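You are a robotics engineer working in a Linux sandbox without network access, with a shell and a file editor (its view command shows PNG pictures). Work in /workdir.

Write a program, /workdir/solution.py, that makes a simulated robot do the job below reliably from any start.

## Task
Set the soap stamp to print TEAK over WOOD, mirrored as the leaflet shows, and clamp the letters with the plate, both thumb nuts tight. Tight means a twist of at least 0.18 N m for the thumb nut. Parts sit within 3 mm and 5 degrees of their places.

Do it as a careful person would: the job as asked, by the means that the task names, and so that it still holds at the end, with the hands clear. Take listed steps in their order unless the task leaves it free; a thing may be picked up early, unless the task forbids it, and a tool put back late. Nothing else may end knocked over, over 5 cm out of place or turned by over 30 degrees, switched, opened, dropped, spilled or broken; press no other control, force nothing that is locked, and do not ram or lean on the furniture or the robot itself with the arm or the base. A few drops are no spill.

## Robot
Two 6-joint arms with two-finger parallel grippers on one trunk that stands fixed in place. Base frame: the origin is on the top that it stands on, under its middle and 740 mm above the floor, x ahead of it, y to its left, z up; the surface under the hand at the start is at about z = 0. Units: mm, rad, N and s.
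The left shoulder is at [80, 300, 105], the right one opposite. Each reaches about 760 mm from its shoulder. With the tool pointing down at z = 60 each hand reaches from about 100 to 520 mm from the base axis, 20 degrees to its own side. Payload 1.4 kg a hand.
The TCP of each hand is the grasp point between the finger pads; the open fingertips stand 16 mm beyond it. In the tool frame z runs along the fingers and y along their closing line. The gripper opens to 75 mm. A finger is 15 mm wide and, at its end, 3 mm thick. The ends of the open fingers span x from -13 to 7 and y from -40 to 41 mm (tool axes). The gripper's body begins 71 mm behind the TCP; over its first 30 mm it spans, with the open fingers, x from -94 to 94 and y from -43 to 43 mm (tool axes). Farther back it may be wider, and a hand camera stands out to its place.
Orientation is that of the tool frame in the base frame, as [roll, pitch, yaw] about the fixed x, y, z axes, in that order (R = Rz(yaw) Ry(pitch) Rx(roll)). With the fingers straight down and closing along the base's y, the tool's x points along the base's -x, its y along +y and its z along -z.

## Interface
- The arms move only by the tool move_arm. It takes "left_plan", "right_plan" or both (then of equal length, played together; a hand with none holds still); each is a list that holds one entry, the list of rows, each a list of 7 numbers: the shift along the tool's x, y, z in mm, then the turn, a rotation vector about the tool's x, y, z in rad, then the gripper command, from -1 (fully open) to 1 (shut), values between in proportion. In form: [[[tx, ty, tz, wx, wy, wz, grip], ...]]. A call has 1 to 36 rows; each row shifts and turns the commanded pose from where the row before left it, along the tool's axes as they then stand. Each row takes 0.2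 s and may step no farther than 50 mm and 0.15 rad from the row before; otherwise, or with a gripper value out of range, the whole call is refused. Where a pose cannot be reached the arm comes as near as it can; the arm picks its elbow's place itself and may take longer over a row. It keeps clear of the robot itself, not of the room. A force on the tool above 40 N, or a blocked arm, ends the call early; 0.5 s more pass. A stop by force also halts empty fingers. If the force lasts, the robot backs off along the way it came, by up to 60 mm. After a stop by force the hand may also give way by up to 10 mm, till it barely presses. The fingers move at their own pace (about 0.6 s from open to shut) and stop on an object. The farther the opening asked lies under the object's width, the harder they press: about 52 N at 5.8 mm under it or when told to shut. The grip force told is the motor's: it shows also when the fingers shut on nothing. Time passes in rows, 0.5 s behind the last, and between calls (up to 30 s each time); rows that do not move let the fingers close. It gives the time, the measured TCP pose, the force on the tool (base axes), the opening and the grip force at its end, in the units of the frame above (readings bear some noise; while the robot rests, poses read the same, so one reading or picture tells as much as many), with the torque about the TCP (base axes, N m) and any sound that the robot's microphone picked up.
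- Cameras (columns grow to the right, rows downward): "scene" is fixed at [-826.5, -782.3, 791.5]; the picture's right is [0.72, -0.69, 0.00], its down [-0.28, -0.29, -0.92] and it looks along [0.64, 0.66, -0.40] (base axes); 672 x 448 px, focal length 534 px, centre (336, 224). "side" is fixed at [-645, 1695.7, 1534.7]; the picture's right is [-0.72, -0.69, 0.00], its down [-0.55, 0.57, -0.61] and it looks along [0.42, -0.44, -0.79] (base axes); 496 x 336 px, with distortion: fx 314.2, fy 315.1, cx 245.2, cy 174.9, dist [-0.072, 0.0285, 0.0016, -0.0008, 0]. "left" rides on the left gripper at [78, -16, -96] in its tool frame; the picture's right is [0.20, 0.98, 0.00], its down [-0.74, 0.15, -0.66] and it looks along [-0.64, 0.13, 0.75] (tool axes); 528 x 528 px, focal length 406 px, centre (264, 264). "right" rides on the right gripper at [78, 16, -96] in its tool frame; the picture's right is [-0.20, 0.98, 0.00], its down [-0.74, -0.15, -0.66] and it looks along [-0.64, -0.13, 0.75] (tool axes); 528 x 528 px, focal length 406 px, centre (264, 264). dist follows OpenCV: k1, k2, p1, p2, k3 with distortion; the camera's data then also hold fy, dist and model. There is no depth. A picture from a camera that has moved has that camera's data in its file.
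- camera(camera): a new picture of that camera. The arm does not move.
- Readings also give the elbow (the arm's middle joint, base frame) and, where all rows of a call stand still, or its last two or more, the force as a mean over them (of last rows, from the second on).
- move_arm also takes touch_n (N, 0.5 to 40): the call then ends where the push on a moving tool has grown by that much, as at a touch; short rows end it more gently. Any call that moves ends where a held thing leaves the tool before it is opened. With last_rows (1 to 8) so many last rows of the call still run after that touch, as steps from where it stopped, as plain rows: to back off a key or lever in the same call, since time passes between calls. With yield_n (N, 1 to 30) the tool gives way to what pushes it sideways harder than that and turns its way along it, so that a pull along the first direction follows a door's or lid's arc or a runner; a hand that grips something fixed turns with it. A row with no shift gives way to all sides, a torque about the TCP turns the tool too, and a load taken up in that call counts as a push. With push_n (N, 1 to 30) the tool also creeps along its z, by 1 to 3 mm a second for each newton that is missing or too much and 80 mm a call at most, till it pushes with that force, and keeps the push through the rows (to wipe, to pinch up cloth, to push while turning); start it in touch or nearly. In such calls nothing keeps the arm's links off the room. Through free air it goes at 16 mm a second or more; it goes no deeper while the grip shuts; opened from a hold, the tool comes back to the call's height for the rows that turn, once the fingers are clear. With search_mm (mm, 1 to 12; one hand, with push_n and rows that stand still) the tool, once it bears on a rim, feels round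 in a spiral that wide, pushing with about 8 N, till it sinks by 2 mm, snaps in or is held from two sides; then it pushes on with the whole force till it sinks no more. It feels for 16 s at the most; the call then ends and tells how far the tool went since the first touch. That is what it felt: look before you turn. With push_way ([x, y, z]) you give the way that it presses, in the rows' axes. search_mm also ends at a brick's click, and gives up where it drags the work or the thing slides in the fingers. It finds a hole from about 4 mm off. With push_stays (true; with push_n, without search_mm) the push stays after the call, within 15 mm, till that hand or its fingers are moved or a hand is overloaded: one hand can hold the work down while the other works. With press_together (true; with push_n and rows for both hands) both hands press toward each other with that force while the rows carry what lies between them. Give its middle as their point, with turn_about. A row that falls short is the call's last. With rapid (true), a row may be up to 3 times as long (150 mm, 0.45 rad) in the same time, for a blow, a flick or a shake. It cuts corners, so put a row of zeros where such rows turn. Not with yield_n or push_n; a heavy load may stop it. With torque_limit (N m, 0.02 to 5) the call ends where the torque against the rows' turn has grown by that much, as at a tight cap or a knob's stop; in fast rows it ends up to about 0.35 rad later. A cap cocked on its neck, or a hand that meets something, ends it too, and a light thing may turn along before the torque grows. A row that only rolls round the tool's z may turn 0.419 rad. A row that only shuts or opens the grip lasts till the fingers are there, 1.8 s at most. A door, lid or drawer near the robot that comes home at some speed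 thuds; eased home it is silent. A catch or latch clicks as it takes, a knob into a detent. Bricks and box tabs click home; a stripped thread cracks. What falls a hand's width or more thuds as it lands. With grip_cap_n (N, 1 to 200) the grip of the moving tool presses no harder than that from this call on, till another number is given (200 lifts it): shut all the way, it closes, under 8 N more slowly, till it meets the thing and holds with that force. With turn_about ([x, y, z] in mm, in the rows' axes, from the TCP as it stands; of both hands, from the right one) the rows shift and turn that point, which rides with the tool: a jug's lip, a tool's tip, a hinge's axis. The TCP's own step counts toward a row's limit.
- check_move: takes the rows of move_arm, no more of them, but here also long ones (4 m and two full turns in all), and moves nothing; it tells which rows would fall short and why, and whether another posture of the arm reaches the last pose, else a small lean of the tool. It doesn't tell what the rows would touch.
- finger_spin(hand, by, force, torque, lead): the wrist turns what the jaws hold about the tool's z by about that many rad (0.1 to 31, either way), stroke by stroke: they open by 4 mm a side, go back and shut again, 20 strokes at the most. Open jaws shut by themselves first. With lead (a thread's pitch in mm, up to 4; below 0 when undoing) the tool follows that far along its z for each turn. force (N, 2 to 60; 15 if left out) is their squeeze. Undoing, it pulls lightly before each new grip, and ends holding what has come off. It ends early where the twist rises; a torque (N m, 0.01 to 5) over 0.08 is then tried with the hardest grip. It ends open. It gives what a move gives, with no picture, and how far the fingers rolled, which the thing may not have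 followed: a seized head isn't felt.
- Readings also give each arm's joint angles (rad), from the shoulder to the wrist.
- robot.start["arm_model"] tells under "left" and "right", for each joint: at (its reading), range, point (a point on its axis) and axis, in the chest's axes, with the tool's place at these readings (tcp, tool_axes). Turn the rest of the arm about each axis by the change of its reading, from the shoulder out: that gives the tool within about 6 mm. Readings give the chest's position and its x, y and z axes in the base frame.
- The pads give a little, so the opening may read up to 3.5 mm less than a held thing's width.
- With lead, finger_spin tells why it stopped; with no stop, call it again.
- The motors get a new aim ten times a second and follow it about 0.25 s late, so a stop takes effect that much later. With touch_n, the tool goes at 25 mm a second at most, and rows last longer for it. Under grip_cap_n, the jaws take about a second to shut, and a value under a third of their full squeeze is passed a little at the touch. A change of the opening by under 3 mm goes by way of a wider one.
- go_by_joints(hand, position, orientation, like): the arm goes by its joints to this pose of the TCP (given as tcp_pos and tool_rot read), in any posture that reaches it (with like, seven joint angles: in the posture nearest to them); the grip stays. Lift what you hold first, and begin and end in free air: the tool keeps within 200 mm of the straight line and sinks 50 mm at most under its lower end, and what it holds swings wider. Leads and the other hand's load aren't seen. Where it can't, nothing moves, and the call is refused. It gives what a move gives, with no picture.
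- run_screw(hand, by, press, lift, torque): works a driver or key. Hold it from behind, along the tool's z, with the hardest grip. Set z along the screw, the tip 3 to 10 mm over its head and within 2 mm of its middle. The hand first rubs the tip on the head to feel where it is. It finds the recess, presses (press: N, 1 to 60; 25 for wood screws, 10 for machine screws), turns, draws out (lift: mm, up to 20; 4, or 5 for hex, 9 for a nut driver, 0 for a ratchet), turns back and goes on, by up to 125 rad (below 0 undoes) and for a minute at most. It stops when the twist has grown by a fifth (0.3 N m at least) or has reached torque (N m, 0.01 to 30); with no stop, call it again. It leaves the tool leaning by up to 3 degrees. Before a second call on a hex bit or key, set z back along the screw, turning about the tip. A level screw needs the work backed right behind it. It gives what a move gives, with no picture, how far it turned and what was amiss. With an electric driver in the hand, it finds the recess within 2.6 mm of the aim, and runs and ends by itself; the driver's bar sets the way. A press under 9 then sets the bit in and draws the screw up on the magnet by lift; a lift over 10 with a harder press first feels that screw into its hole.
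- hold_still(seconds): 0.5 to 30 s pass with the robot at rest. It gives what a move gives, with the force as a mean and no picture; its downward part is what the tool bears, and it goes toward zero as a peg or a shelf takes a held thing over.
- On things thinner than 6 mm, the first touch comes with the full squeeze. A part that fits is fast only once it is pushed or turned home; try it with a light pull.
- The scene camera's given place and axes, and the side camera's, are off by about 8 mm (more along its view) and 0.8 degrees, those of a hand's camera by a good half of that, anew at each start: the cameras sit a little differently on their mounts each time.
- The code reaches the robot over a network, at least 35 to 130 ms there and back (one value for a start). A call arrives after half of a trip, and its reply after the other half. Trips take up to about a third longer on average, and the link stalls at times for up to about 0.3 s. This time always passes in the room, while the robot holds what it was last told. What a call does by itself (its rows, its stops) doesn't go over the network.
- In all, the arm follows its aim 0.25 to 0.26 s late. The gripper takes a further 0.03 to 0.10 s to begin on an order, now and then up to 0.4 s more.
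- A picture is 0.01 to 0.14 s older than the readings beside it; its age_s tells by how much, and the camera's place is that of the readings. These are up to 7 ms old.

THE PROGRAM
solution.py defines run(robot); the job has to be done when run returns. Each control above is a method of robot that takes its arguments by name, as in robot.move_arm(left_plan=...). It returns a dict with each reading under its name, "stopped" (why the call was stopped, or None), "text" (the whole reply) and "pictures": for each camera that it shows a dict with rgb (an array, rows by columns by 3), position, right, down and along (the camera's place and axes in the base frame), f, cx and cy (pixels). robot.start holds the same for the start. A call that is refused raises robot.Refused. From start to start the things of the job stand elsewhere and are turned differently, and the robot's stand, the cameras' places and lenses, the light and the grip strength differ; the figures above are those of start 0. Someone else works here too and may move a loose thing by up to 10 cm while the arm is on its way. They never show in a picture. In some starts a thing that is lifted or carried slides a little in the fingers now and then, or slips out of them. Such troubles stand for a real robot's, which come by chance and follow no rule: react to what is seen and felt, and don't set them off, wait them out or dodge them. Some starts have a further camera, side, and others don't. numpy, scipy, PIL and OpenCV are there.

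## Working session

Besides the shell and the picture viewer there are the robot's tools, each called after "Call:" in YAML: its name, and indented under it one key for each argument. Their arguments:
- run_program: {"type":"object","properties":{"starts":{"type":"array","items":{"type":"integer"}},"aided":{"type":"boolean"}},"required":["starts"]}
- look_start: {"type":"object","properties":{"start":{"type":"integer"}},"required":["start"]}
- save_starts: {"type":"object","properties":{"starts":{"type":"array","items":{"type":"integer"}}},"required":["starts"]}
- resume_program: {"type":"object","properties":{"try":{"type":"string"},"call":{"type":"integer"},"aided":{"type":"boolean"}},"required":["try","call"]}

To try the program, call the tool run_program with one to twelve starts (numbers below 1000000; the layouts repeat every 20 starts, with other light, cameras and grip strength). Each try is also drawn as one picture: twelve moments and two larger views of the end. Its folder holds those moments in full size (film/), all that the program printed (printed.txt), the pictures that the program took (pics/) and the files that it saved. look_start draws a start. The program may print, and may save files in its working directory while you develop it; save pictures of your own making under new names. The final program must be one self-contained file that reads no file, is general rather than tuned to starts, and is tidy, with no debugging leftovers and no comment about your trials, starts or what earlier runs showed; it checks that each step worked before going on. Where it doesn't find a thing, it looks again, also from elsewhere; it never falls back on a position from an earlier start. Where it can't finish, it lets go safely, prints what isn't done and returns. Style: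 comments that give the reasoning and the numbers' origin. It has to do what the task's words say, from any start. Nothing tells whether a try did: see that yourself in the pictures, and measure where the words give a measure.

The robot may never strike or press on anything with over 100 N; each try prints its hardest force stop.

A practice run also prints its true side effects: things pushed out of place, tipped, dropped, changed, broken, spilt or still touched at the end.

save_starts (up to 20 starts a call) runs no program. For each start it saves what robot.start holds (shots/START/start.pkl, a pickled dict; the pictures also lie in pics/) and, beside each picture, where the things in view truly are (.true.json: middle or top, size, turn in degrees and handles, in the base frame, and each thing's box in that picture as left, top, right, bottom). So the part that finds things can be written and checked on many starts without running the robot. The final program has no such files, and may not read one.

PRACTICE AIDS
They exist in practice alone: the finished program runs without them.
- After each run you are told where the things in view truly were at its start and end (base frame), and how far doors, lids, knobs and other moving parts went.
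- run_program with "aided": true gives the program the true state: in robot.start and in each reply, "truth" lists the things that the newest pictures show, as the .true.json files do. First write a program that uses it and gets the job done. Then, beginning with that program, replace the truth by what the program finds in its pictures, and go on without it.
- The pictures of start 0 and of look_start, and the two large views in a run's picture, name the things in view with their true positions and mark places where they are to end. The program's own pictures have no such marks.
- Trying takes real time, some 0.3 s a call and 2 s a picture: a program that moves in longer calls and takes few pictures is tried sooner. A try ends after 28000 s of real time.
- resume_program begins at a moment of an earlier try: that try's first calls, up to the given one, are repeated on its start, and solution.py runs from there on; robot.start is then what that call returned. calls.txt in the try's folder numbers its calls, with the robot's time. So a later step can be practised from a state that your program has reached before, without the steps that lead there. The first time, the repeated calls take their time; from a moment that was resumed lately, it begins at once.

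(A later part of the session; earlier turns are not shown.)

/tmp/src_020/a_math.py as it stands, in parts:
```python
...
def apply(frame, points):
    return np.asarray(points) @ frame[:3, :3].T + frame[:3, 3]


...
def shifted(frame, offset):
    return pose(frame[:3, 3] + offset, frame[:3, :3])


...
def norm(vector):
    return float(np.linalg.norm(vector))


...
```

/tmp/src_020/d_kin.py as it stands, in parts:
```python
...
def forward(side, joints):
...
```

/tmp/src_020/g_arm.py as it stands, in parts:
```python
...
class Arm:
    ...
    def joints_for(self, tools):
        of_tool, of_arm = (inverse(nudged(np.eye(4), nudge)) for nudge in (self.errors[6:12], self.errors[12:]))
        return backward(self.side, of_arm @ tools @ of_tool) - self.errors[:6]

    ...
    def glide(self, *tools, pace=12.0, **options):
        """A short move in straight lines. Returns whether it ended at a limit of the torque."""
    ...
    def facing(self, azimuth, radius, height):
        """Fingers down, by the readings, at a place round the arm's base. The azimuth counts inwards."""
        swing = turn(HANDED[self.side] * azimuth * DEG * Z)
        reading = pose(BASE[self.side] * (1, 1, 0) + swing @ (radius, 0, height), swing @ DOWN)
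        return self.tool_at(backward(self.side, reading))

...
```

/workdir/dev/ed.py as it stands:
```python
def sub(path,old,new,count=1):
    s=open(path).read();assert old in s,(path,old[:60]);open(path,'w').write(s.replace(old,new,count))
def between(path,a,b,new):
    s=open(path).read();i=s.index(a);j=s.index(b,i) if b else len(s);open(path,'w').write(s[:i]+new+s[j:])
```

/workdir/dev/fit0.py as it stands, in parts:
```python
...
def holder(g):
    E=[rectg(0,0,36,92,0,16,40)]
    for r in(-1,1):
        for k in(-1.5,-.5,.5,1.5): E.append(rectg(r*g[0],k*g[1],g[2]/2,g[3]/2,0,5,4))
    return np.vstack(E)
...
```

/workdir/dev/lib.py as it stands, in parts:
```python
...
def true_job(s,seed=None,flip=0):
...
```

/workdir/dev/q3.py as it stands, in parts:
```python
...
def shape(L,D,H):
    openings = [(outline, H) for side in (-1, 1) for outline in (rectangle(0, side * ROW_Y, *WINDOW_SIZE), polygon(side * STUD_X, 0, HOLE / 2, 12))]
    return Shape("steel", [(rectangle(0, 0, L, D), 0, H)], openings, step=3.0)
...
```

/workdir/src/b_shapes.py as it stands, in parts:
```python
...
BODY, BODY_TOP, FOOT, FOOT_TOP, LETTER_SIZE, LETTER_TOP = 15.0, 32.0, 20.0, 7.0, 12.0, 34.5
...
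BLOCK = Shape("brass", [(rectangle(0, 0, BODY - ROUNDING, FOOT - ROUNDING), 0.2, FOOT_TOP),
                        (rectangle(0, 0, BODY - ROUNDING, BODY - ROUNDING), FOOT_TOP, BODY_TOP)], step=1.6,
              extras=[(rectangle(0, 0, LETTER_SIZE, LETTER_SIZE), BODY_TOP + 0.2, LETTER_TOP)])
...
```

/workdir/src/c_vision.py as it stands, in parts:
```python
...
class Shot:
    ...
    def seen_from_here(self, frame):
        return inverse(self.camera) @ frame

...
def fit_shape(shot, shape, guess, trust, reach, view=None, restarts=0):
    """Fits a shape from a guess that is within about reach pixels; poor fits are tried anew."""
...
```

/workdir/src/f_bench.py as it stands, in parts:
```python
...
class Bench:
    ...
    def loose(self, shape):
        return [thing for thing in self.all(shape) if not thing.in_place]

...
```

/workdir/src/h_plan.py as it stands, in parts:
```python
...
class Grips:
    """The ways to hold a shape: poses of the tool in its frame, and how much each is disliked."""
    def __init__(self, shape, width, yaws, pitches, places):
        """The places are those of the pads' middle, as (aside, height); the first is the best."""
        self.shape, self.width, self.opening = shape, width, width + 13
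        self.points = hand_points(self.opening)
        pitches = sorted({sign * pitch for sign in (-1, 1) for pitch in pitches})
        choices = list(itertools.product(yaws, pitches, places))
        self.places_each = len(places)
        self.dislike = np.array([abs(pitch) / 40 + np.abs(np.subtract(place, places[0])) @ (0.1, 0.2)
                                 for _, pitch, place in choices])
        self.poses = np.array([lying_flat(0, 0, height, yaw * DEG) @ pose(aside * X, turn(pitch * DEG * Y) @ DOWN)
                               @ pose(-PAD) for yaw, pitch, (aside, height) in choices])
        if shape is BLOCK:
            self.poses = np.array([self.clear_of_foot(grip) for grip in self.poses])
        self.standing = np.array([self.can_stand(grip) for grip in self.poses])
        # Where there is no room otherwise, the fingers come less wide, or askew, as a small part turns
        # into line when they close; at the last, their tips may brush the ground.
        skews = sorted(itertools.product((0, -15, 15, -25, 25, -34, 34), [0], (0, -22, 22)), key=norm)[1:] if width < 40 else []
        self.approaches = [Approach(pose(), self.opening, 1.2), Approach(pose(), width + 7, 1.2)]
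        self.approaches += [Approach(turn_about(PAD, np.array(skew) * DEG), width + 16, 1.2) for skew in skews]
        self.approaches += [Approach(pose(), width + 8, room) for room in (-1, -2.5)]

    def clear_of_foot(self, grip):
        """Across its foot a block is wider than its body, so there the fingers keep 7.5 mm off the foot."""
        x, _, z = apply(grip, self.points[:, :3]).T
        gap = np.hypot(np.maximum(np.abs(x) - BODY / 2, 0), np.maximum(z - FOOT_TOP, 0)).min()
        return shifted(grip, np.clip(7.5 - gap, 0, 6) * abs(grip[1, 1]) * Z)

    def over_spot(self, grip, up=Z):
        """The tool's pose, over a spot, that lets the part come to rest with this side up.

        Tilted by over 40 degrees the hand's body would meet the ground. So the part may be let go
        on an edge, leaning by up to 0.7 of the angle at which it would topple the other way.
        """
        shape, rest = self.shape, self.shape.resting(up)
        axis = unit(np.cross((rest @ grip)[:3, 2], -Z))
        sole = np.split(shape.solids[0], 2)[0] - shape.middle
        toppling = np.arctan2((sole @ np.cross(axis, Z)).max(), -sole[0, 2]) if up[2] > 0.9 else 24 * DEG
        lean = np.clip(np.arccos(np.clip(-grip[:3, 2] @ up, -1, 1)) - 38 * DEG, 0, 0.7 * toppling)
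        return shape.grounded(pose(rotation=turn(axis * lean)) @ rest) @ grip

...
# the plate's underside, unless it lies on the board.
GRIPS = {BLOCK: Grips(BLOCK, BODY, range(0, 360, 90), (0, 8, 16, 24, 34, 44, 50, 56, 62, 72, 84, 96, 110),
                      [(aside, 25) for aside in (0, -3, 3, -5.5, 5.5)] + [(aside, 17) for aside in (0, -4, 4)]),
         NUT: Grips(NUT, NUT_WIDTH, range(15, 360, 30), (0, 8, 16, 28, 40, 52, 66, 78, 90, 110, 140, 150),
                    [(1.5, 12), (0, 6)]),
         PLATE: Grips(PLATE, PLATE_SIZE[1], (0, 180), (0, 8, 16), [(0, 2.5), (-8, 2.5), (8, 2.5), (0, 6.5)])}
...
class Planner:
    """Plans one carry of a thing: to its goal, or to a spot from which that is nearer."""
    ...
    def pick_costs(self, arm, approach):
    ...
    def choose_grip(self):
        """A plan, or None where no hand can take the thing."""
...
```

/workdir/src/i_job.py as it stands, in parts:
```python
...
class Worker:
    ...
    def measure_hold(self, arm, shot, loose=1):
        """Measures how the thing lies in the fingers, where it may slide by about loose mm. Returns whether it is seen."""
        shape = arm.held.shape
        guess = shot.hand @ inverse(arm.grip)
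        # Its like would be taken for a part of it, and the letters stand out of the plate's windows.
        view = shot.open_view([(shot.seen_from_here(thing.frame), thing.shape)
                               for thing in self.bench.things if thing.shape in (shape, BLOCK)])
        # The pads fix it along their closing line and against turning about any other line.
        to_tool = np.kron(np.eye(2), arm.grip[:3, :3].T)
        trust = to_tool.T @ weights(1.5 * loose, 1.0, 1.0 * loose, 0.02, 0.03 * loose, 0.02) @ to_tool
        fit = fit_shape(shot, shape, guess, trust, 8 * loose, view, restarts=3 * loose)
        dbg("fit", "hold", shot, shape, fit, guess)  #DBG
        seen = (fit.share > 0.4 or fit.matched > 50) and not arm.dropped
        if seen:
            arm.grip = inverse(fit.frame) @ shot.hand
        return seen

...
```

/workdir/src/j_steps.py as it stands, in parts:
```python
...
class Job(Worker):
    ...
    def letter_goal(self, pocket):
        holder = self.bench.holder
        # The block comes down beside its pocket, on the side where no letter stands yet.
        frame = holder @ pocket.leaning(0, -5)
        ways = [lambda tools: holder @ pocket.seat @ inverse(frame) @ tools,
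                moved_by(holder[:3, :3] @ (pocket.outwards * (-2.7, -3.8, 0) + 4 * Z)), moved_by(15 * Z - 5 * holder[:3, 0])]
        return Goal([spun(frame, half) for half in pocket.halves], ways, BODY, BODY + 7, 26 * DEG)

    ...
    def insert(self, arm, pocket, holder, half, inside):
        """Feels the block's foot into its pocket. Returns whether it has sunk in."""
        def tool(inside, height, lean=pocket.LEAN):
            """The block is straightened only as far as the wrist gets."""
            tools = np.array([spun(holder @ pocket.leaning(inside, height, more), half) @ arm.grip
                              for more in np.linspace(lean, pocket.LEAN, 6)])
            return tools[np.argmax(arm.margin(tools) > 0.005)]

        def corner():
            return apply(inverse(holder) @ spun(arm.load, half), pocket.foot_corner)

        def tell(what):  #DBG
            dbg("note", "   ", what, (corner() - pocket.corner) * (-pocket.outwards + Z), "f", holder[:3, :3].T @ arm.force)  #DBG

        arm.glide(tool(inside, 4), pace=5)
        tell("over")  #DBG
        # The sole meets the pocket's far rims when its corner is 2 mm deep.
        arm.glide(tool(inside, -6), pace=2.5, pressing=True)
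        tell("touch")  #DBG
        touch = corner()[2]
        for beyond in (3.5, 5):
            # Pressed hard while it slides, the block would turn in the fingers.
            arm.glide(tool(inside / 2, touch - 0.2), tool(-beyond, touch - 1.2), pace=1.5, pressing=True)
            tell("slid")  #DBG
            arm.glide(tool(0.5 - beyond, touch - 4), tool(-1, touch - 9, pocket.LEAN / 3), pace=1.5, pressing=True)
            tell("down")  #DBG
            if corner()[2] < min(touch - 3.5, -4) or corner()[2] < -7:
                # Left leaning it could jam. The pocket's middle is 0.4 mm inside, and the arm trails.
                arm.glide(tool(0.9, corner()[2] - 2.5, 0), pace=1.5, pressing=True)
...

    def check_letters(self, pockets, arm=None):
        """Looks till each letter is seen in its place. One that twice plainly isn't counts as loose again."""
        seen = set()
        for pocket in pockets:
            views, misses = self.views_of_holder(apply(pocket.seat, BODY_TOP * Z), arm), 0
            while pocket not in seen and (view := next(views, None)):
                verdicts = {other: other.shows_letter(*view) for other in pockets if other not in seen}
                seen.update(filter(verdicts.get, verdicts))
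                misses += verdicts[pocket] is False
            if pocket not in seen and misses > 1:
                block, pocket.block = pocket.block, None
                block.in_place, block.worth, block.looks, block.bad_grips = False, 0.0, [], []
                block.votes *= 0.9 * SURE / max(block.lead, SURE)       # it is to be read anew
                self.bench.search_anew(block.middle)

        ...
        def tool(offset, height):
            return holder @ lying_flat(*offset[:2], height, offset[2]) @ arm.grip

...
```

```bash
cd /workdir && cat dev/lib.py | head -80; cat > /tmp/n19.py <<'E'
def dbg(*a):pass
exec(open('/workdir/dev/lib.py').read())
for seed in range(1,9):
    j=true_job(19,seed*100+19,seed%2);b=j.bench
    for a in j.arms: a.reading=a.aim=forward(a.side,a.joints_for(a.facing(-40,170,160)))
    for p in j.pockets[:4]:
        t=[t for t in b.loose(BLOCK) if t.letter==p.letter][0];t.frame=b.holder@p.seat;t.in_place=True
    t=[t for t in b.loose(BLOCK) if t.letter=='W'][0]
    pl=Planner(j.arms,b,t,j.letter_goal(j.pockets[4]))
    print(seed,t.frame[:3,:].round(2).tolist())
    print('  ',[[int(np.isfinite(pl.pick_costs(a,ap)).sum()) for a in j.arms] for ap in pl.grips.approaches], pl.choose_grip() is not None)
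E
python3 /tmp/n19.py
```

```text
import glob,pickle,time,sys
for _f in sorted(glob.glob('/workdir/src/[a-z]_*.py')): exec(compile(open(_f).read(),_f,'exec'))
np.set_printoptions(precision=2,suppress=True,linewidth=170)
def big(shot,k=2): return cv2.resize(np.clip(shot.rgb[:,:,::-1],0,255).astype('u1'),None,fx=k,fy=k,interpolation=cv2.INTER_CUBIC)
def overlay(im,shot,shape,frame,k=2,view=None,r=14):
    m=match_edges(shot,shape,frame,shot.open_view() if view is None else view,2,True)
    if m is None: return im
    u=shot.project(frame,m[0]);res=((m[1]-u)*m[2]).sum(1)
    for p,e in zip(u,res): cv2.circle(im,tuple(np.round(((p+.5)*k-.5)*16).astype(int)),r,(0,255,0) if abs(e)<.9 else (0,0,255),-1,cv2.LINE_AA,4)
    return im
def cropat(im,u,h,k): return cv2.getRectSubPix(im,(h*k,h*k),(float((u[0]+.5)*k),float((u[1]+.5)*k)))[::-1,::-1].copy()
def mont(ims,cols,path='/workdir/pics/m.png'):
    h,w=ims[0].shape[:2];M=np.zeros((-(-len(ims)//cols)*h,cols*w,3),'u1')
    for k,i in enumerate(ims): M[k//cols*h:k//cols*h+h,k%cols*w:k%cols*w+w]=i if i.ndim==3 else i[...,None]
    cv2.imwrite(path,M)
def label(im,t): cv2.putText(im,t,(2,12),0,.4,(0,255,255),1);return im
import json
from PIL import Image
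def load_run(run):
    LAG,META=pickle.load(open(f'/workdir/runs/{run}/meta.pkl','rb'))
    for m in META: m['run']=run
    return META
def load_shot(m,final=None):
    P=sorted([p for p in glob.glob(f"/workdir/runs/{m['run']}/pics/*.png") if not p.split('/')[-1].startswith('000')],key=lambda p:int(p.split('/')[-1].split('_')[0]))
    f=P[m['pic']-1];c=json.load(open(f[:-3]+'json'));c['rgb']=np.array(Image.open(f).convert('RGB'))
    k=final or m
    s=Shot(c,m['side'],m['opening'],k['white']);s.hand=k['hand'];s.camera=m['camera'];s.joints=backward(s.side,s.reading@inverse(MOUNT[s.side]));return s
class FakeRobot:
    class Refused(Exception): pass
    def __init__(s): s.start=pickle.load(open('/workdir/shots/0/start.pkl','rb'))
_SH={'brass':BLOCK,'red':NUT,'steel':PLATE}
def job_at(m):
    "A Job as it stood at a picture of a run (errors as usual unless a state is given)"
    j=Job(FakeRobot());j.bench.set_holder(m['holder'])
    for c,f,l,ip in m['things']:
        t=Thing(_SH[c],f);t.in_place=ip;j.bench.things.append(t)
        if l: t.votes[LETTERS.index(l),0]=3
    a=[a for a in j.arms if a.side==m['side']][0];a.hand=m['hand'];a.width=m['opening']
    a.reading=a.aim=forward(a.side,a.joints_for(m['camera']@m['hand']))
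    return j,a
def load_state(path):
    S=pickle.load(open(path,'rb'));j=Job(FakeRobot())
    def th(d):
        t=Thing(_SH[d['shape']],d['frame']);t.__dict__.update({**d,'shape':t.shape});return t
    j.bench.__dict__.update({**S['bench'],'things':[th(d) for d in S['bench']['things']]});j.bench.set_holder(j.bench.holder)
    for a,d in zip(j.arms,S['arms']):
        s=Shot.__new__(Shot);s.__dict__.update(d['open_shot']);a.__dict__.update({**d,'open_shot':s,'held':d['held'] and th(d['held'])})
    return j,S['truth']
def true_layout(s):
    tr=[]
    for c in ('scene','side','left','right'):
        try: t=json.load(open(f'/workdir/shots/{s}/pics/000_{c}.true.json'))
        except FileNotFoundError: continue
        for x in (t if isinstance(t,list) else t['things']):
            if not any(y['name']==x['name'] and y['centre']==x['centre'] for y in tr): tr.append(x)
    return tr
def true_job(s,seed=None,flip=0):
    tr=true_layout(s);j=Job(FakeRobot());h=[t for t in tr if t['name']=='type holder'][0]
    j.bench.set_holder(lying_flat(*h['centre'][:2],HOLDER_TOP,h['yaw']*DEG));rng=np.random.default_rng(seed)
    for a in j.arms:
        if seed is not None: a.errors=USUAL_ERRORS+ERROR_SPREADS*rng.normal(size=18)*np.r_[[.8]*6,[.5]*12]
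        a.open_shot=Shot(j.robot.start['pictures'][a.side],a.side,75,np.ones(3))
    for t in tr:
        n=t['name'];sh=BLOCK if 'block' in n else NUT if 'nut' in n else PLATE if 'plate' in n else None
        if sh is None: continue
        R=turn(t['yaw']*DEG*Z)@turn((1-2*flip)*t['tilt']*DEG*(Y if t['tilt']==90 else X))
        f=pose(np.array(t['centre'])-R@sh.middle,R)
        low=apply(f,sh.corners)[:,2].min();f[2,3]+=(t['foot_top_z'][0] if t['tilt']<5 else max(t['foot_top_z'][0],j.bench.ground_at(f[:3,3]) if sh is BLOCK else 0))-low
        th=Thing(sh,f);th.worth=.004
        if sh is BLOCK: th.votes[LETTERS.index(n[7].upper()),0]=3
        j.bench.things.append(th)
    j.bench.search_anew();return j

def job_of(run,pic):
    "Job as at a picture, with the calibration of the survey"
    j,truth=load_state(f'/workdir/runs/{run}/state_survey.pkl');m=[m for m in load_run(run) if m['pic']==pic][0]
    j.bench.things=[]
    for c,f,l,ip in m['things']:
        t=Thing(_SH[c],f);t.in_place=ip;t.worth=.004;j.bench.things.append(t)
        if l: t.votes[LETTERS.index(l),0]=3
1 [[0.53, 0.1, -0.84, 563.6], [0.85, -0.06, 0.53, 259.87], [0.0, -0.99, -0.12, 11.05]]
   [[0, 7], [0, 7], [0, 2], [0, 3], [0, 3], [0, 4], [0, 0], [0, 0], [0, 2], [0, 5], [0, 1], [0, 6], [0, 0], [0, 5], [0, 0], [0, 4], [0, 0], [0, 0], [0, 0], [0, 2], [0, 0], [0, 0], [0, 12], [0, 14]] True
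2 [[0.53, 0.1, 0.84, 534.4], [0.85, -0.06, -0.53, 278.13], [0.0, 0.99, -0.12, 11.05]]
   [[0, 0], [0, 0], [0, 0], [0, 0], [0, 0], [0, 0], [0, 0], [0, 0], [0, 0], [0, 0], [0, 0], [0, 0], [0, 0], [0, 0], [0, 0], [0, 0], [0, 0], [0, 0], [0, 0], [0, 0], [0, 0], [0, 0], [0, 0], [0, 0]] False
3 [[0.53, 0.1, -0.84, 563.6], [0.85, -0.06, 0.53, 259.87], [0.0, -0.99, -0.12, 11.05]]
   [[0, 7], [0, 7], [0, 2], [0, 3], [0, 3], [0, 4], [0, 0], [0, 0], [0, 2], [0, 5], [0, 0], [0, 6], [0, 0], [0, 5], [0, 0], [0, 3], [0, 0], [0, 0], [0, 0], [0, 2], [0, 0], [0, 0], [0, 12], [0, 14]] True
4 [[0.53, 0.1, 0.84, 534.4], [0.85, -0.06, -0.53, 278.13], [0.0, 0.99, -0.12, 11.05]]
   [[0, 0], [0, 0], [0, 0], [0, 0], [0, 0], [0, 0], [0, 0], [0, 0], [0, 0], [0, 0], [0, 0], [0, 0], [0, 0], [0, 0], [0, 0], [0, 0], [0, 0], [0, 0], [0, 0], [0, 0], [0, 0], [0, 0], [0, 0], [0, 0]] False
5 [[0.53, 0.1, -0.84, 563.6], [0.85, -0.06, 0.53, 259.87], [0.0, -0.99, -0.12, 11.05]]
   [[0, 7], [0, 7], [0, 2], [0, 3], [0, 3], [0, 4], [0, 0], [0, 0], [0, 2], [0, 5], [0, 0], [0, 6], [0, 0], [0, 5], [0, 0], [0, 3], [0, 0], [0, 0], [0, 0], [0, 2], [0, 0], [0, 0], [0, 12], [0, 14]] True
6 [[0.53, 0.1, 0.84, 534.4], [0.85, -0.06, -0.53, 278.13], [0.0, 0.99, -0.12, 11.05]]
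   [[0, 0], [0, 0], [0, 0], [0, 0], [0, 0], [0, 0], [0, 0], [0, 0], [0, 0], [0, 0], [0, 0], [0, 0], [0, 0], [0, 0], [0, 0], [0, 0], [0, 0], [0, 0], [0, 0], [0, 0], [0, 0], [0, 0], [0, 0], [0, 0]] False
7 [[0.53, 0.1, -0.84, 563.6], [0.85, -0.06, 0.53, 259.87], [0.0, -0.99, -0.12, 11.05]]
   [[0, 7], [0, 7], [0, 2], [0, 3], [0, 3], [0, 4], [0, 0], [0, 0], [0, 2], [0, 5], [0, 0], [0, 6], [0, 0], [0, 5], [0, 0], [0, 3], [0, 0], [0, 0], [0, 0], [0, 2], [0, 0], [0, 0], [0, 12], [0, 14]] True
8 [[0.53, 0.1, 0.84, 534.4], [0.85, -0.06, -0.53, 278.13], [0.0, 0.99, -0.12, 11.05]]
   [[0, 0], [0, 0], [0, 0], [0, 0], [0, 0], [0, 0], [0, 0], [0, 0], [0, 0], [0, 0], [0, 0], [0, 0], [0, 0], [0, 0], [0, 0], [0, 0], [0, 0], [0, 0], [0, 0], [0, 0], [0, 0], [0, 0], [0, 0], [0, 0]] False
```

```bash
cd /workdir && python3 - <<'E'
import sys;sys.path.insert(0,'dev')
from ed import *
sub('src/h_plan.py','''            self.poses = np.array([self.clear_of_foot(grip) for grip in self.poses])
''','''            self.poses = np.array([shifted(grip, min(self.too_near_foot(grip), 6) * Z) for grip in self.poses])
            self.dislike[[self.too_near_foot(grip) > 3 for grip in self.poses]] = np.inf
''')
between('src/h_plan.py','    def clear_of_foot','    def over_spot','''    def too_near_foot(self, grip):
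        """Across its foot a block is wider than its body, so there the fingers are to keep 7.5 mm off the foot."""
        x, _, z = apply(grip, self.points[:, :3]).T
        gap = np.hypot(np.maximum(np.abs(x) - BODY / 2, 0), np.maximum(z - FOOT_TOP, 0)).min()
        return max(7.5 - gap, 0) * abs(grip[1, 1])

''')
sub('src/h_plan.py','''GRIPS = {BLOCK: Grips(BLOCK, BODY, range(0, 360, 90), (0, 8, 16, 24, 34, 44, 50, 56, 62, 72, 84, 96, 110),''','''GRIPS = {BLOCK: Grips(BLOCK, BODY, range(0, 360, 90), (0, 8, 16, 24, 34, 44, 50, 56, 62, 72, 84, 96, 110, 125, 140),''')
E
./build.sh dev; python3 /tmp/n19.py; cat > /tmp/g.py <<'E'
def dbg(*a):pass
exec(open('/workdir/dev/lib.py').read())
g=GRIPS[BLOCK]
print(np.isinf(g.dislike).reshape(4,-1,8)[:2].astype(int).transpose(0,2,1))
E
python3 /tmp/g.py
```

```text
built 0.7 s
1 [[0.53, 0.1, -0.84, 563.6], [0.85, -0.06, 0.53, 259.87], [0.0, -0.99, -0.12, 11.05]]
   [[0, 7], [0, 7], [0, 2], [0, 3], [0, 3], [0, 4], [0, 0], [0, 0], [0, 2], [0, 5], [0, 1], [0, 6], [0, 0], [0, 5], [0, 0], [0, 4], [0, 0], [0, 0], [0, 0], [0, 2], [0, 0], [0, 0], [0, 12], [0, 14]] True
2 [[0.53, 0.1, 0.84, 534.4], [0.85, -0.06, -0.53, 278.13], [0.0, 0.99, -0.12, 11.05]]
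   [[0, 4], [0, 4], [0, 1], [0, 2], [0, 1], [0, 2], [0, 0], [0, 0], [0, 1], [0, 3], [0, 0], [0, 3], [0, 0], [0, 2], [0, 0], [0, 2], [0, 0], [0, 0], [0, 0], [0, 0], [0, 0], [0, 0], [0, 5], [0, 5]] True
3 [[0.53, 0.1, -0.84, 563.6], [0.85, -0.06, 0.53, 259.87], [0.0, -0.99, -0.12, 11.05]]
   [[0, 7], [0, 7], [0, 2], [0, 3], [0, 3], [0, 4], [0, 0], [0, 0], [0, 2], [0, 5], [0, 0], [0, 6], [0, 0], [0, 5], [0, 0], [0, 3], [0, 0], [0, 0], [0, 0], [0, 2], [0, 0], [0, 0], [0, 12], [0, 14]] True
4 [[0.53, 0.1, 0.84, 534.4], [0.85, -0.06, -0.53, 278.13], [0.0, 0.99, -0.12, 11.05]]
   [[0, 4], [0, 4], [0, 1], [0, 2], [0, 1], [0, 2], [0, 0], [0, 0], [0, 1], [0, 3], [0, 0], [0, 3], [0, 0], [0, 2], [0, 0], [0, 2], [0, 0], [0, 0], [0, 0], [0, 0], [0, 0], [0, 0], [0, 5], [0, 5]] True
5 [[0.53, 0.1, -0.84, 563.6], [0.85, -0.06, 0.53, 259.87], [0.0, -0.99, -0.12, 11.05]]
   [[0, 7], [0, 7], [0, 2], [0, 3], [0, 3], [0, 4], [0, 0], [0, 0], [0, 2], [0, 5], [0, 0], [0, 6], [0, 0], [0, 5], [0, 0], [0, 3], [0, 0], [0, 0], [0, 0], [0, 2], [0, 0], [0, 0], [0, 12], [0, 14]] True
6 [[0.53, 0.1, 0.84, 534.4], [0.85, -0.06, -0.53, 278.13], [0.0, 0.99, -0.12, 11.05]]
   [[0, 4], [0, 4], [0, 1], [0, 2], [0, 1], [0, 2], [0, 0], [0, 0], [0, 1], [0, 3], [0, 0], [0, 3], [0, 0], [0, 2], [0, 0], [0, 2], [0, 0], [0, 0], [0, 0], [0, 0], [0, 0], [0, 0], [0, 5], [0, 5]] True
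7 [[0.53, 0.1, -0.84, 563.6], [0.85, -0.06, 0.53, 259.87], [0.0, -0.99, -0.12, 11.05]]
   [[0, 7], [0, 7], [0, 2], [0, 3], [0, 3], [0, 4], [0, 0], [0, 0], [0, 2], [0, 5], [0, 0], [0, 6], [0, 0], [0, 5], [0, 0], [0, 3], [0, 0], [0, 0], [0, 0], [0, 2], [0, 0], [0, 0], [0, 12], [0, 14]] True
8 [[0.53, 0.1, 0.84, 534.4], [0.85, -0.06, -0.53, 278.13], [0.0, 0.99, -0.12, 11.05]]
   [[0, 4], [0, 4], [0, 1], [0, 2], [0, 1], [0, 2], [0, 0], [0, 0], [0, 1], [0, 3], [0, 0], [0, 3], [0, 0], [0, 2], [0, 0], [0, 1], [0, 0], [0, 0], [0, 0], [0, 0], [0, 0], [0, 0], [0, 5], [0, 5]] True
[[[1 0 0 0 0 0 0 0 0 0 0 0 0 0 0 0 0 0 0 0 0 0 0 0 0 0 1 1 1]
  [1 0 0 0 0 0 0 0 0 0 0 0 0 0 0 0 0 0 0 0 0 0 0 0 0 1 1 1 1]
  [1 1 0 0 0 0 0 0 0 0 0 0 0 0 0 0 0 0 0 0 0 0 0 0 0 0 1 1 1]
  [1 0 0 0 0 0 0 0 0 0 0 0 0 0 0 0 0 0 0 0 0 0 0 0 0 1 1 1 1]
  [1 1 0 0 0 0 0 0 0 0 0 0 0 0 0 0 0 0 0 0 0 0 0 0 0 0 1 1 1]
  [1 1 1 0 0 0 0 0 0 0 0 0 0 0 0 0 0 0 0 0 0 0 0 0 1 1 1 1 1]
  [1 1 0 0 0 0 0 0 0 0 0 0 0 0 0 0 0 0 0 0 0 0 0 0 1 1 1 1 1]
  [1 1 1 0 0 0 0 0 0 0 0 0 0 0 0 0 0 0 0 0 0 0 0 0 0 1 1 1 1]]

 [[0 0 0 0 0 0 0 0 0 0 0 0 0 0 0 0 0 0 0 0 0 0 0 0 0 0 0 0 0]
  [0 0 0 0 0 0 0 0 0 0 0 0 0 0 0 0 0 0 0 0 0 0 0 0 0 0 0 0 0]
  [0 0 0 0 0 0 0 0 0 0 0 0 0 0 0 0 0 0 0 0 0 0 0 0 0 0 0 0 0]
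  [0 0 0 0 0 0 0 0 0 0 0 0 0 0 0 0 0 0 0 0 0 0 0 0 0 0 0 0 0]
  [0 0 0 0 0 0 0 0 0 0 0 0 0 0 0 0 0 0 0 0 0 0 0 0 0 0 0 0 0]
  [0 0 0 0 0 0 0 0 0 0 0 0 0 0 0 0 0 0 0 0 0 0 0 0 0 0 0 0 0]
  [0 0 0 0 0 0 0 0 0 0 0 0 0 0 0 0 0 0 0 0 0 0 0 0 0 0 0 0 0]
  [0 0 0 0 0 0 0 0 0 0 0 0 0 0 0 0 0 0 0 0 0 0 0 0 0 0 0 0 0]]]
```

```bash
cd /workdir && python3 - <<'E'
import sys;sys.path.insert(0,'dev')
from ed import *
sub('src/i_job.py','''        fit = fit_shape(shot, shape, guess, trust, 8 * loose, view, restarts=3 * loose)
        dbg("fit", "hold", shot, shape, fit, guess)  #DBG
''','''        # It may also have slipped down by some mm. A fit from where it was would then end on other edges.
        fits = []
        for slip in (0, 5):
            start = shot.seen_from_here(shifted(shot.camera @ guess, -slip * Z))
            fit = fit_shape(shot, shape, start, trust, 8 * loose, view, restarts=3 * loose)
            strayed = norm(apply(start, shape.middle) - apply(fit.frame, shape.middle))
            fits.append((fit.share - 0.04 * strayed / loose - 0.015 * slip, fit))
            if fit.share > 0.6 and strayed < 1.2:
                break
        fit = max(fits, key=lambda scored: scored[0])[1]
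        dbg("note", "   slip?", [round(one[0], 2) for one in fits]) if len(fits) > 1 else None  #DBG
        dbg("fit", "hold", shot, shape, fit, guess)  #DBG
''')
between('src/j_steps.py','''        touch = corner()[2]
        for beyond''','''    def check_letters''','''        touch = level = corner()[2]
        for beyond in (3.5, 5):
            # Pressed hard while it slides, the block would turn in the fingers, or stick short of the corner.
            arm.glide(tool(inside / 2, level - 0.2), tool(-beyond, level - 1.2), pace=1.5, pressing=True)
            tell("slid")  #DBG
            if arm.force[2] > 1:
                level += min(0.4 * arm.force[2], 1.5)       # the arm gives by 0.6 mm for each newton
                arm.glide(tool(-beyond, level - 1.2), pace=1, pressing=True)
                tell("eased")  #DBG
            arm.glide(tool(0.5 - beyond, level - 4), tool(-1, touch - 9, pocket.LEAN / 3), pace=1.5, pressing=True)
            tell("down")  #DBG
            # The floor lies 5 mm under a touch at the rims. A higher touch may have been one beside the pocket.
            if corner()[2] < max(touch - 3.5 - 0.2 * max(touch + 0.5, 0), -7):
                # Left leaning it could jam. The pocket's middle is 0.4 mm inside, and the arm trails.
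                arm.glide(tool(0.9, corner()[2] - 2.5, 0), pace=1.5, pressing=True)
                tell("straight")  #DBG
                return True
            arm.glide(tool(inside / 2, level + 0.5), pace=2, pressing=True)
        return False

''')
E
cat src/c_vision.py | sed -n 1,255p; cat dev/hook.py | head -90
```

```text
# ----------------------------------------------------------------------------------------------
# Pictures
# ----------------------------------------------------------------------------------------------

# The left hand is the mirror image of the right one.
HANDED = {"left": -1, "right": 1}
MOUNT = {side: pose((78.3, 16.2 * sign, -96.2), Rotation.from_matrix(
    [[-0.2029 * sign, -0.7384, -0.6432], [0.9792, -0.1528 * sign, -0.1335 * sign],
     [0.0, -0.6569, 0.7540]]).as_matrix()) for side, sign in HANDED.items()}
FULL_OPENING = 75.0

# The outline of a finger as the hand's camera sees it, as (tool x, outwards from the pad, tool z):
# tip, outside of the tip, knee, root, and both ends of the pad's far edge. First the finger on
# the camera's side, then the other.
FINGER_OUTLINES = np.array([
    [(5.1, 0, 16), (6.5, 1.8, 13.9), (6.5, 6.6, -13.1), (6.6, 19.9, -45.1), (-15.5, 0, 14.3), (-41.9, 0, -37.6)],
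    [(5.0, 0, 16), (7.4, 1.3, 13.2), (7.5, 5.9, -13.7), (8.0, 18.7, -45.5), (-8.7, 0, 13.2), (-45.0, 0, -36.8)]])
# Cross-sections of a finger: tool z, far edge, near edge, thickness.
FINGER_SECTIONS = np.array([(16, -7, 5.5, 1.5), (13, -9.5, 7, 2.2), (-13, -28, 7, 6.6),
                            (-45, -51, 7.5, 20), (-71, -69, 7.5, 22)])


def finger_corners(opening, sign, sections):
    return np.array([(x, sign * (opening / 2 + outwards), z) for z, far, near, thick in sections
                     for x in (far, near) for outwards in (0, thick)])


def glare(colours):
    """1 where the lamp's reflection has washed out the hue, as it may on a whole face."""
    return ramp(colours.mean(-1), 200, 225)


class Shot:
    """One picture of a hand camera, with where that camera stood."""

    def __init__(self, picture, side, opening, white):
        self.side, self.opening = side, opening
        self.focal = picture["f"]
        self.centre = np.array([picture["cx"], picture["cy"]]) - 0.5     # pixels count from 0
        axes = np.array([picture["right"], picture["down"], picture["along"]]).T
        self.reading = pose(picture["position"], Rotation.from_matrix(axes).as_matrix())
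        self.camera = self.reading              # in the base frame; calibration improves on it
        self.hand = inverse(MOUNT[side])        # the tool's frame in the camera's
        self.raw = np.asarray(picture["rgb"])
        self.size = np.array(self.raw.shape[1::-1])
        self.balance(white)

    def balance(self, white):
        """Takes out the colour cast. The materials are told apart by hue, as shadows are deep."""
        self.rgb = cv2.GaussianBlur(self.raw * np.float32(white.mean() / white), (0, 0), 0.6)

    def channel(self, colour, rgb=None):
        red, green, blue = np.moveaxis(self.rgb if rgb is None else rgb, -1, 0)
        excess = {"blue": lambda: blue - red,
                  "red": lambda: red - np.maximum(green, blue) - 0.7 * np.maximum(green - blue, 0),      # wood is orange
                  "steel": lambda: 2 * (np.minimum(red, blue) - green),      # all round it is green, blue or yellow
                  # Wood is as yellow as brass, but redder.
                  "brass": lambda: np.minimum(red, green) - blue - 0.5 * np.maximum(red - green, 0)}
        return excess[colour]() / (red + green + blue + 15)

    def project(self, frame, points):
        """Pixels of points that are given in a frame, itself given in the camera's."""
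        seen = apply(frame, points)
        return seen[..., :2] / np.maximum(seen[..., 2:], 1) * self.focal + self.centre

    def seen_from_here(self, frame):
        return inverse(self.camera) @ frame

    def pixel_of(self, point):
        return self.project(inverse(self.camera), point)

    def point_at(self, pixels, height):
        """Where the rays through these pixels come down to that height."""
        flat = (np.asarray(pixels, float) - self.centre) / self.focal
        rays = np.concatenate([flat, np.ones_like(flat[..., :1])], -1) @ self.camera[:3, :3].T
        return self.camera[:3, 3] + rays * (height - self.camera[2, 3]) / np.minimum(rays[..., 2:], -1e-3)

    def paint(self, mask, frame, solids, value=1, corner=(0, 0)):
        for solid in solids:
            if apply(frame, solid)[:, 2].min() > 5:
                pixels = np.round((self.project(frame, solid) - corner) * 16).astype(np.int32)
                cv2.fillConvexPoly(mask, cv2.convexHull(pixels), value, shift=4)
        return mask

    def blank(self):
        return np.zeros(self.raw.shape[:2], np.uint8)

    def finger_mask(self):
        solids = [finger_corners(self.opening, sign, FINGER_SECTIONS[i:i + 2])
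                  for sign in (-1, 1) for i in range(len(FINGER_SECTIONS) - 1)]
        return self.paint(self.blank(), self.hand, solids)

    def cover(self, things, border):
        """Mask of these things (frame in the camera's, shape), widened by a border in pixels."""
        mask = self.blank()
        for frame, shape in things:
            self.paint(mask, frame, shape.solids)
        return cv2.dilate(mask, np.ones((border, border), np.uint8))

    def open_view(self, things=(), border=3):
        """Pixels that neither the hand nor these things cover."""
        mask = self.finger_mask() | self.cover(things, border)
        self.paint(mask, self.hand, [np.array(list(itertools.product((-50, 9), (-70, 70), (-56, -110))), float)])
        mask[:2] = mask[-2:] = mask[:, :2] = mask[:, -2:] = 1
        return cv2.dilate(mask, np.ones((5, 5), np.uint8)) == 0

    @staticmethod
    def well_inside(view):
        return cv2.erode(np.uint8(view), np.ones((31, 31), np.uint8), borderValue=0) > 0

    def look_up(self, mask, pixels):
        column, row = np.clip(np.round(pixels), 0, self.size - 1).astype(int).T
        return mask[row, column]

    def across(self, pixels, normals, offsets):
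        """Colours along each normal, averaged over a little of the edge."""
        along = np.c_[normals[:, 1], -normals[:, 0]]
        total = 0
        for aside in (-1.2, 0, 1.2):
            at = np.float32((pixels + aside * along)[:, None] + offsets[:, None] * normals[:, None])
            total = total + cv2.remap(self.rgb, at[..., 0], at[..., 1], cv2.INTER_LINEAR,
                                      borderMode=cv2.BORDER_REPLICATE)
        return total / 3

    def normals(self, frame, points, directions, outwards):
        pixels = self.project(frame, points)
        along = unit(self.project(frame, points + 0.1 * directions) - pixels)
        normals = np.c_[-along[:, 1], along[:, 0]]
        leaving = ((self.project(frame, points + 0.1 * outwards) - pixels) * normals).sum(1)
        return pixels, normals * np.where(leaving < 0, -1, 1)[:, None]


def strongest(evidence, sharpness, offsets, reach):
    """For each row, the offset of the best peak of evidence, set finely by the peak of sharpness."""
    peaks = np.zeros(evidence.shape, bool)
    peaks[:, 2:-2] = (evidence[:, 2:-2] >= evidence[:, 1:-3]) & (evidence[:, 2:-2] > evidence[:, 3:-1])
    worth = np.where(peaks & (evidence > 1), np.sqrt(np.abs(evidence)), 0) * np.exp(-0.5 * (offsets / reach) ** 2)
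    close = np.abs(np.arange(len(offsets)) - worth.argmax(1)[:, None]) <= 2
    best = np.clip(np.where(close, sharpness, -np.inf).argmax(1), 1, len(offsets) - 2)
    before, at, after = (sharpness[np.arange(len(best)), best + i] for i in (-1, 0, 1))
    fine = np.clip(0.25 * (before - after) / np.minimum(before - 2 * at + after, -1e-6), -0.25, 0.25)
    return offsets[best] + fine, worth.max(1) > 0


def match_edges(shot, shape, frame, view, reach, folds):
    """Finds the shape's visible edges within reach pixels of where the frame puts them."""
    points, directions, face, other, kind = np.split(shape.edges, [3, 6, 9, 12], axis=1)
    eye = inverse(frame)[:3, 3]
    facing, other_facing = ((unit(eye - points) * normal).sum(1) for normal in (face, other))
    rim = kind[:, 0] == RIM
    outline = (facing * other_facing < 0) & (~rim | (facing > 0) & (shape.colour != "blue"))
    fold = (facing > 0.06) & (other_facing > 0.06) & ((face * other).sum(1) < 0.7)      # blunt ones don't show
    outwards = np.where(outline[:, None], face + other, other)
    if len(shape.solids) > 1:       # an outline in front of the part itself has no change of hue
        outline &= ~shape.meets(eye, points + 0.4 * outwards, beyond=True)
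    if len(shape.bulk) > 1:
        hidden = shape.meets(eye, points)
        outline, fold = outline & ~hidden, fold & ~hidden
    wanted = (outline & (folds | ~rim) | fold & folds) & shot.look_up(view, shot.project(frame, points))
    if wanted.sum() < 8:
        return None
    points, outline, rim = points[wanted], outline[wanted, None], rim[wanted, None]
    pixels, normals = shot.normals(frame, points, directions[wanted], outwards[wanted])
    offsets = np.arange(-reach - 2, reach + 2.01, 0.5)
    colours = shot.across(pixels, normals, offsets)
    hue = shot.channel(shape.colour, colours)
    change = colours[:, 2:] - colours[:, :-2]
    brightness = colours.mean(2)[:, 1:-1] + 12
    # The wall of an opening is darker than the face round it. 1 is what stands out of the grain.
    sharpness = np.where(rim, -change.mean(2), np.linalg.norm(change, axis=2) / np.sqrt(3))
    leaves_part = np.maximum((hue[:, :-2] - hue[:, 2:]) / 0.02, -glare(colours[:, :-2]) * change.mean(2) / 8)
    evidence = np.where(outline & ~rim, leaves_part, sharpness / brightness / 0.04)
    found_at, found = strongest(evidence, sharpness, offsets[1:-1], reach)
    return points[found], (pixels + normals * found_at[:, None])[found], normals[found], len(points)


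class Fit:
    """A frame in the camera's frame, with how well the picture bears it out."""

    def __init__(self, frame, information, matched, expected):
        self.frame, self.information, self.matched = frame, information, matched
        self.share = matched / max(expected, 1)


def align(shot, matcher, frame, guess, trust, stages):
    """Moves the frame till its edges lie on those that the matcher finds, drawn towards the guess."""
    for reach, folds in stages:
        matches = matcher(frame, reach, folds)
        if matches is None or len(matches[0]) < 6:
            return Fit(guess, np.zeros((6, 6)), 0, 1)
        points, pixels, normals, expected = matches
        spread = max(0.5, reach / 4)
        for _ in range(3):
            misses = ((pixels - shot.project(frame, points)) * normals).sum(1)
            seen = apply(frame, points)
            slope = np.c_[normals, -(normals * seen[:, :2]).sum(1) / seen[:, 2]] * shot.focal / seen[:, 2:]
            slope = slope @ frame[:3, :3]
            slopes = np.c_[slope, np.cross(points, slope)]
            # Neighbours on an edge err alike, so each counts for a quarter; outliers for less.
            weight = 0.25 / (spread ** 2 + misses ** 2)
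            information = (slopes.T * weight) @ slopes
            frame = nudged(frame, np.linalg.solve(
                information + trust, slopes.T @ (weight * misses) + trust @ difference(frame, guess)))
    return Fit(frame, information, int((np.abs(misses) < 0.9).sum()), expected)


def fit_shape(shot, shape, guess, trust, reach, view=None, restarts=0):
    """Fits a shape from a guess that is within about reach pixels; poor fits are tried anew."""
    view = shot.open_view() if view is None else view

    def matcher(frame, within, folds):
        return match_edges(shot, shape, frame, view, within, folds)

    coarse = [(r, False) for r in (35, 25, 14, 8, 5) if r <= reach]
    fine = [(3, True), (2, True), (2, True)]
    best = align(shot, matcher, guess, guess, trust, coarse + [(4, True)] * (reach >= 4) + fine)
    scatter = np.linalg.cholesky(np.linalg.inv(trust + weights(2, 2, 1.5, *[1.5 / np.ptp(shape.corners)] * 3)))
    dice = np.random.default_rng(0)
    for _ in range(restarts):
        if best.share > 0.85:
            break
        again = align(shot, matcher, nudged(best.frame, scatter @ dice.normal(size=6)), guess, trust,
                      [(7, True), (5, True)] + fine)
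        best = again if again.matched > best.matched else best
    return best


def fit_fingers(shots):
    """The tool's frame in the camera's, from the outline of the open fingers in these shots."""
    first = shots[0]
    rows = []
    for outline, sign in zip(FINGER_OUTLINES, HANDED[first.side] * np.array([1, -1])):
        corners = (outline + (0, first.opening / 2, 0)) * (1, sign, 1)
        lines = [(0, 1, 2, Z), (1, 2, 8, Y), (2, 3, 8, Y), (4, 5, 12, -X - Y)]
        for start, end, count, outwards in lines + [(0, 4, 3, Z - Y)] * int(sign != HANDED[first.side]):
            along = corners[end] - corners[start]
            for share in (np.arange(count) + 1) / (count + 1) * (0.65 if end == 3 else 1):
                rows.append(np.r_[corners[start] + share * along, unit(along), outwards * (1, sign, 1)])
    points, directions, outwards = np.split(np.array(rows), 3, axis=1)

    def matcher(frame, reach, _):
        # The fingers are darker than the ground, and they alone stand still from shot to shot.
        pixels, normals = first.normals(frame, points, directions, outwards)
        offsets = np.arange(-reach - 2, reach + 2.01, 0.5)
        grey = np.percentile([shot.across(pixels, normals, offsets).mean(2) for shot in shots], 70, axis=0)
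        rise = grey[:, 2:] - grey[:, :-2]
        found_at, found = strongest(rise / 3, rise, offsets[1:-1], reach)
        return points[found], (pixels + normals * found_at[:, None])[found], normals[found], len(points)

    # The mount is off by about 5 mm but only 0.3 degrees an axis.
    guess = inverse(MOUNT[first.side])
    return align(first, matcher, guess, guess, weights(6, 6, 8, 0.002, 0.002, 0.002),
                 [(reach, False) for reach in (50, 35, 20, 10, 5, 3, 2)])


# ---- development hook (never in the final program) ----
import pickle,time,sys,traceback,os
np.set_printoptions(precision=2,suppress=True,linewidth=200)
_L=dict(calls=0,pics=0,t=0,truth={},n=0,t0=time.time());_out=None;MAXPICS=330
def P(*a):
    print('[c%d p%d t%.0f]'%(_L['calls'],_L['pics'],_L['t']),*[round(x,2) if isinstance(x,float) else x for x in a],file=_out,flush=True)
class Spy:
    def __init__(s,r): s.r=r;s.start=r.start;s.Refused=r.Refused;s.see(r.start)
    def see(s,o):
        _L['t']=o.get('time',_L['t'])
        _L['now']=o.get('truth') or []
        if o.get('truth'):
            names={t['name'] for t in o['truth']}
            for t in o['truth']:
                k=[k for k,v in _L['truth'].items() if v['name']==t['name'] and (t['name'] not in('thumb nut','letter o block') or norm(np.subtract(v['centre'],t['centre']))<20)]
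                _L['truth'][k[0] if k else len(_L['truth'])]=t
    def __getattr__(s,n):
        def f(**k):
            if _L['pics']>MAXPICS: raise SystemExit('budget')
            o=getattr(s.r,n)(**k);_L['calls']+=1;_L['pics']+=len(o.get('pictures') or {});s.see(o)
            extra=[l for l in o['text'].split('\n') if not l.startswith(('time:','left_','right_','chest')) and l.strip() and 'joints allow' not in l]
            extra=[l for l in extra if 'changed by as much' not in l];st=o.get('stopped');st=None if st and 'changed by as much' in st else st
            if n!='camera' and (st or extra): P(n,'stop:',st,'|',' / '.join(extra)[:420])
            return o
        return f
def _gauge():
    h=[t for t in _L['truth'].values() if t['name']=='type holder']
    if not h or 'bench' not in _L: return np.eye(4)
    return lying_flat(*h[0]['centre'][:2],HOLDER_TOP,h[0]['yaw']*DEG)@inverse(_L['bench'].holder)
def _near(thing):
    key='block' if thing.shape is BLOCK else 'nut' if thing.shape is NUT else 'plate'
    c=[t for t in _L['truth'].values() if key in t['name']]
    if not c: return ''
    m=apply(_gauge(),thing.middle)
    t=min(c,key=lambda t:norm(m-t['centre']));return f"| true {t['name'][6:9]} d={np.round(m-t['centre'],1)} yaw {t['yaw']} tilt {t['tilt']}"
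_SH={'brass':BLOCK,'red':NUT,'steel':PLATE}
def _save(j,tag):
    def th(t): return {**t.__dict__,'shape':t.shape.colour}
    S=dict(arms=[{**{k:v for k,v in a.__dict__.items() if k not in('robot','bench')},'open_shot':a.open_shot.__dict__,'held':a.held and th(a.held)} for a in j.arms],
           bench={**j.bench.__dict__,'things':[th(t) for t in j.bench.things]},truth=_L['truth'])
    pickle.dump(S,open(f'state_{tag}.pkl','wb'));P('STATE',tag,'at call',_L['calls'])
def _load(robot,path):
    S=pickle.load(open(path,'rb'));j=Job(robot)
    def th(d):
        t=Thing(_SH[d['shape']],d['frame']);t.__dict__.update({**d,'shape':t.shape});return t
    j.bench.__dict__.update({**S['bench'],'things':[th(d) for d in S['bench']['things']]});j.bench.set_holder(j.bench.holder)
    for a,d in zip(j.arms,S['arms']):
        s=Shot.__new__(Shot);s.__dict__.update(d['open_shot']);a.__dict__.update({**d,'open_shot':s,'held':d['held'] and th(d['held'])})
    _L['bench']=j.bench;_L['truth']=S['truth'];return j
def _th(t): return f"{t.shape.colour} {t.letter} {t.lead:.2f} w{t.worth*1e3:.1f} {t.middle.round()} yaw {yaw_of(t.frame)/DEG:.0f} tilt {np.arccos(np.clip(t.frame[2,2],-1,1))/DEG:.0f} {_near(t)}"
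def _draw(tag,shot,shape,frame,text):
    k=2;im=cv2.resize(np.clip(shot.rgb[:,:,::-1],0,255).astype('u1'),None,fx=k,fy=k,interpolation=cv2.INTER_CUBIC)
    m=match_edges(shot,shape,frame,shot.blank()==0,2,True)
    if m is not None:
        u=shot.project(frame,m[0]);res=((m[1]-u)*m[2]).sum(1)
        for p,e in zip(u,res): cv2.circle(im,tuple(np.round(((p+.5)*k-.5)*16).astype(int)),18,(0,255,0) if abs(e)<.9 else (0,0,255),-1,cv2.LINE_AA,4)
    im=im[::-1,::-1].copy();cv2.putText(im,f"p{_L['pics']} {tag} {text}",(4,30),0,1,(0,255,255),2)
    _L['n']+=1;cv2.imwrite(f"o{_L['pics']:03d}_{tag}.jpg",im,[cv2.IMWRITE_JPEG_QUALITY,80])
def dbg(what,*a):
    if what=='note': P(*a)
    elif what=='fit':
        tag,shot,shape,fit=a[:4];d=difference(a[4],fit.frame) if len(a)>4 else np.zeros(6)
        P('  fit',tag,'%.2f'%fit.share,fit.matched,d[:3],d[3:]/DEG);_draw(tag,shot,shape,fit.frame,'%.2f'%fit.share)
    elif what=='calib':
        j,m=a
        if len(j.holder_views)%10==0: P('calib rms %.2f'%np.sqrt((m**2).mean()),j.bench.holder[:2,3],yaw_of(j.bench.holder)/DEG,*[np.r_[x.errors[:6]/DEG,x.errors[12:15],x.errors[15:]/DEG].round(1) for x in j.arms]);_L['bench']=j.bench
    elif what=='state': _save(*a)
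    elif what=='survey':
        for t in a[0].bench.things: P(' ',_th(t))
    elif what=='plan':
        t,p=a;P('PLAN',_th(t))
        if p: T=t.frame@p[1]@p.approach.skew;P('    ',p[0].side,'direct' if p.direct else 'relay',p.approach.opening,p.approach.room,(turn_vector(p.approach.skew)/DEG).round(),'grip',p[1][:3,3].round(1),'z',p[1][:3,2].round(2),'joints',(p[0].joints_for(T)/DEG).round(),'cpu %.0f'%time.process_time())
    elif what=='take': P('  take',a[0].letter,'%.2f w%.1f'%(a[0].lead,a[0].worth*1e3),a[1][:3],a[1][3:]/DEG,_near(a[0]))
    elif what=='lag':
        arm,lag,r=a;_LAG.append((_L['calls'],arm.side,arm.aim.copy(),lag,bool(r['stopped']),arm.held is not None,arm.force.copy()))
        if norm(lag[:3])>6: P('  LAG',arm.side,arm.aim[:3,:3]@lag[:3],lag[3:]/DEG,arm.force)
    elif what=='grip': P('  grip w',a[0].width,'miss',a[1][:3],a[1][3:]/DEG,'f',a[0].force)
    elif what=='down': P('  down at',a[1][:3,3].round(),'dz',a[0].tool[2,3]-a[1][2,3],'f',a[0].force)
_run=run;_LAG=[];_META=[]
_shoot=Arm.shoot
def _sh(s):
    o=_shoot(s);_META.append(dict(call=_L['calls'],pic=_L['pics'],side=s.side,opening=o.opening,camera=o.camera,hand=s.hand,white=s.white,holder=s.bench.holder,grip=s.grip if s.held else None,held=s.held and s.held.shape.colour,
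        things=[(t.shape.colour,t.frame,t.letter,t.in_place) for t in s.bench.things],truth=list(_L['truth'].values()),now=_L['now']));return o
Arm.shoot=_sh
def run(robot):
    global _out
    _out=open('log.txt','w')
    try: _run(Spy(robot))
    except BaseException: P(traceback.format_exc());print(traceback.format_exc().strip().split(chr(10))[-1][:150])
    pickle.dump((_LAG,_META),open('meta.pkl','wb'))
```

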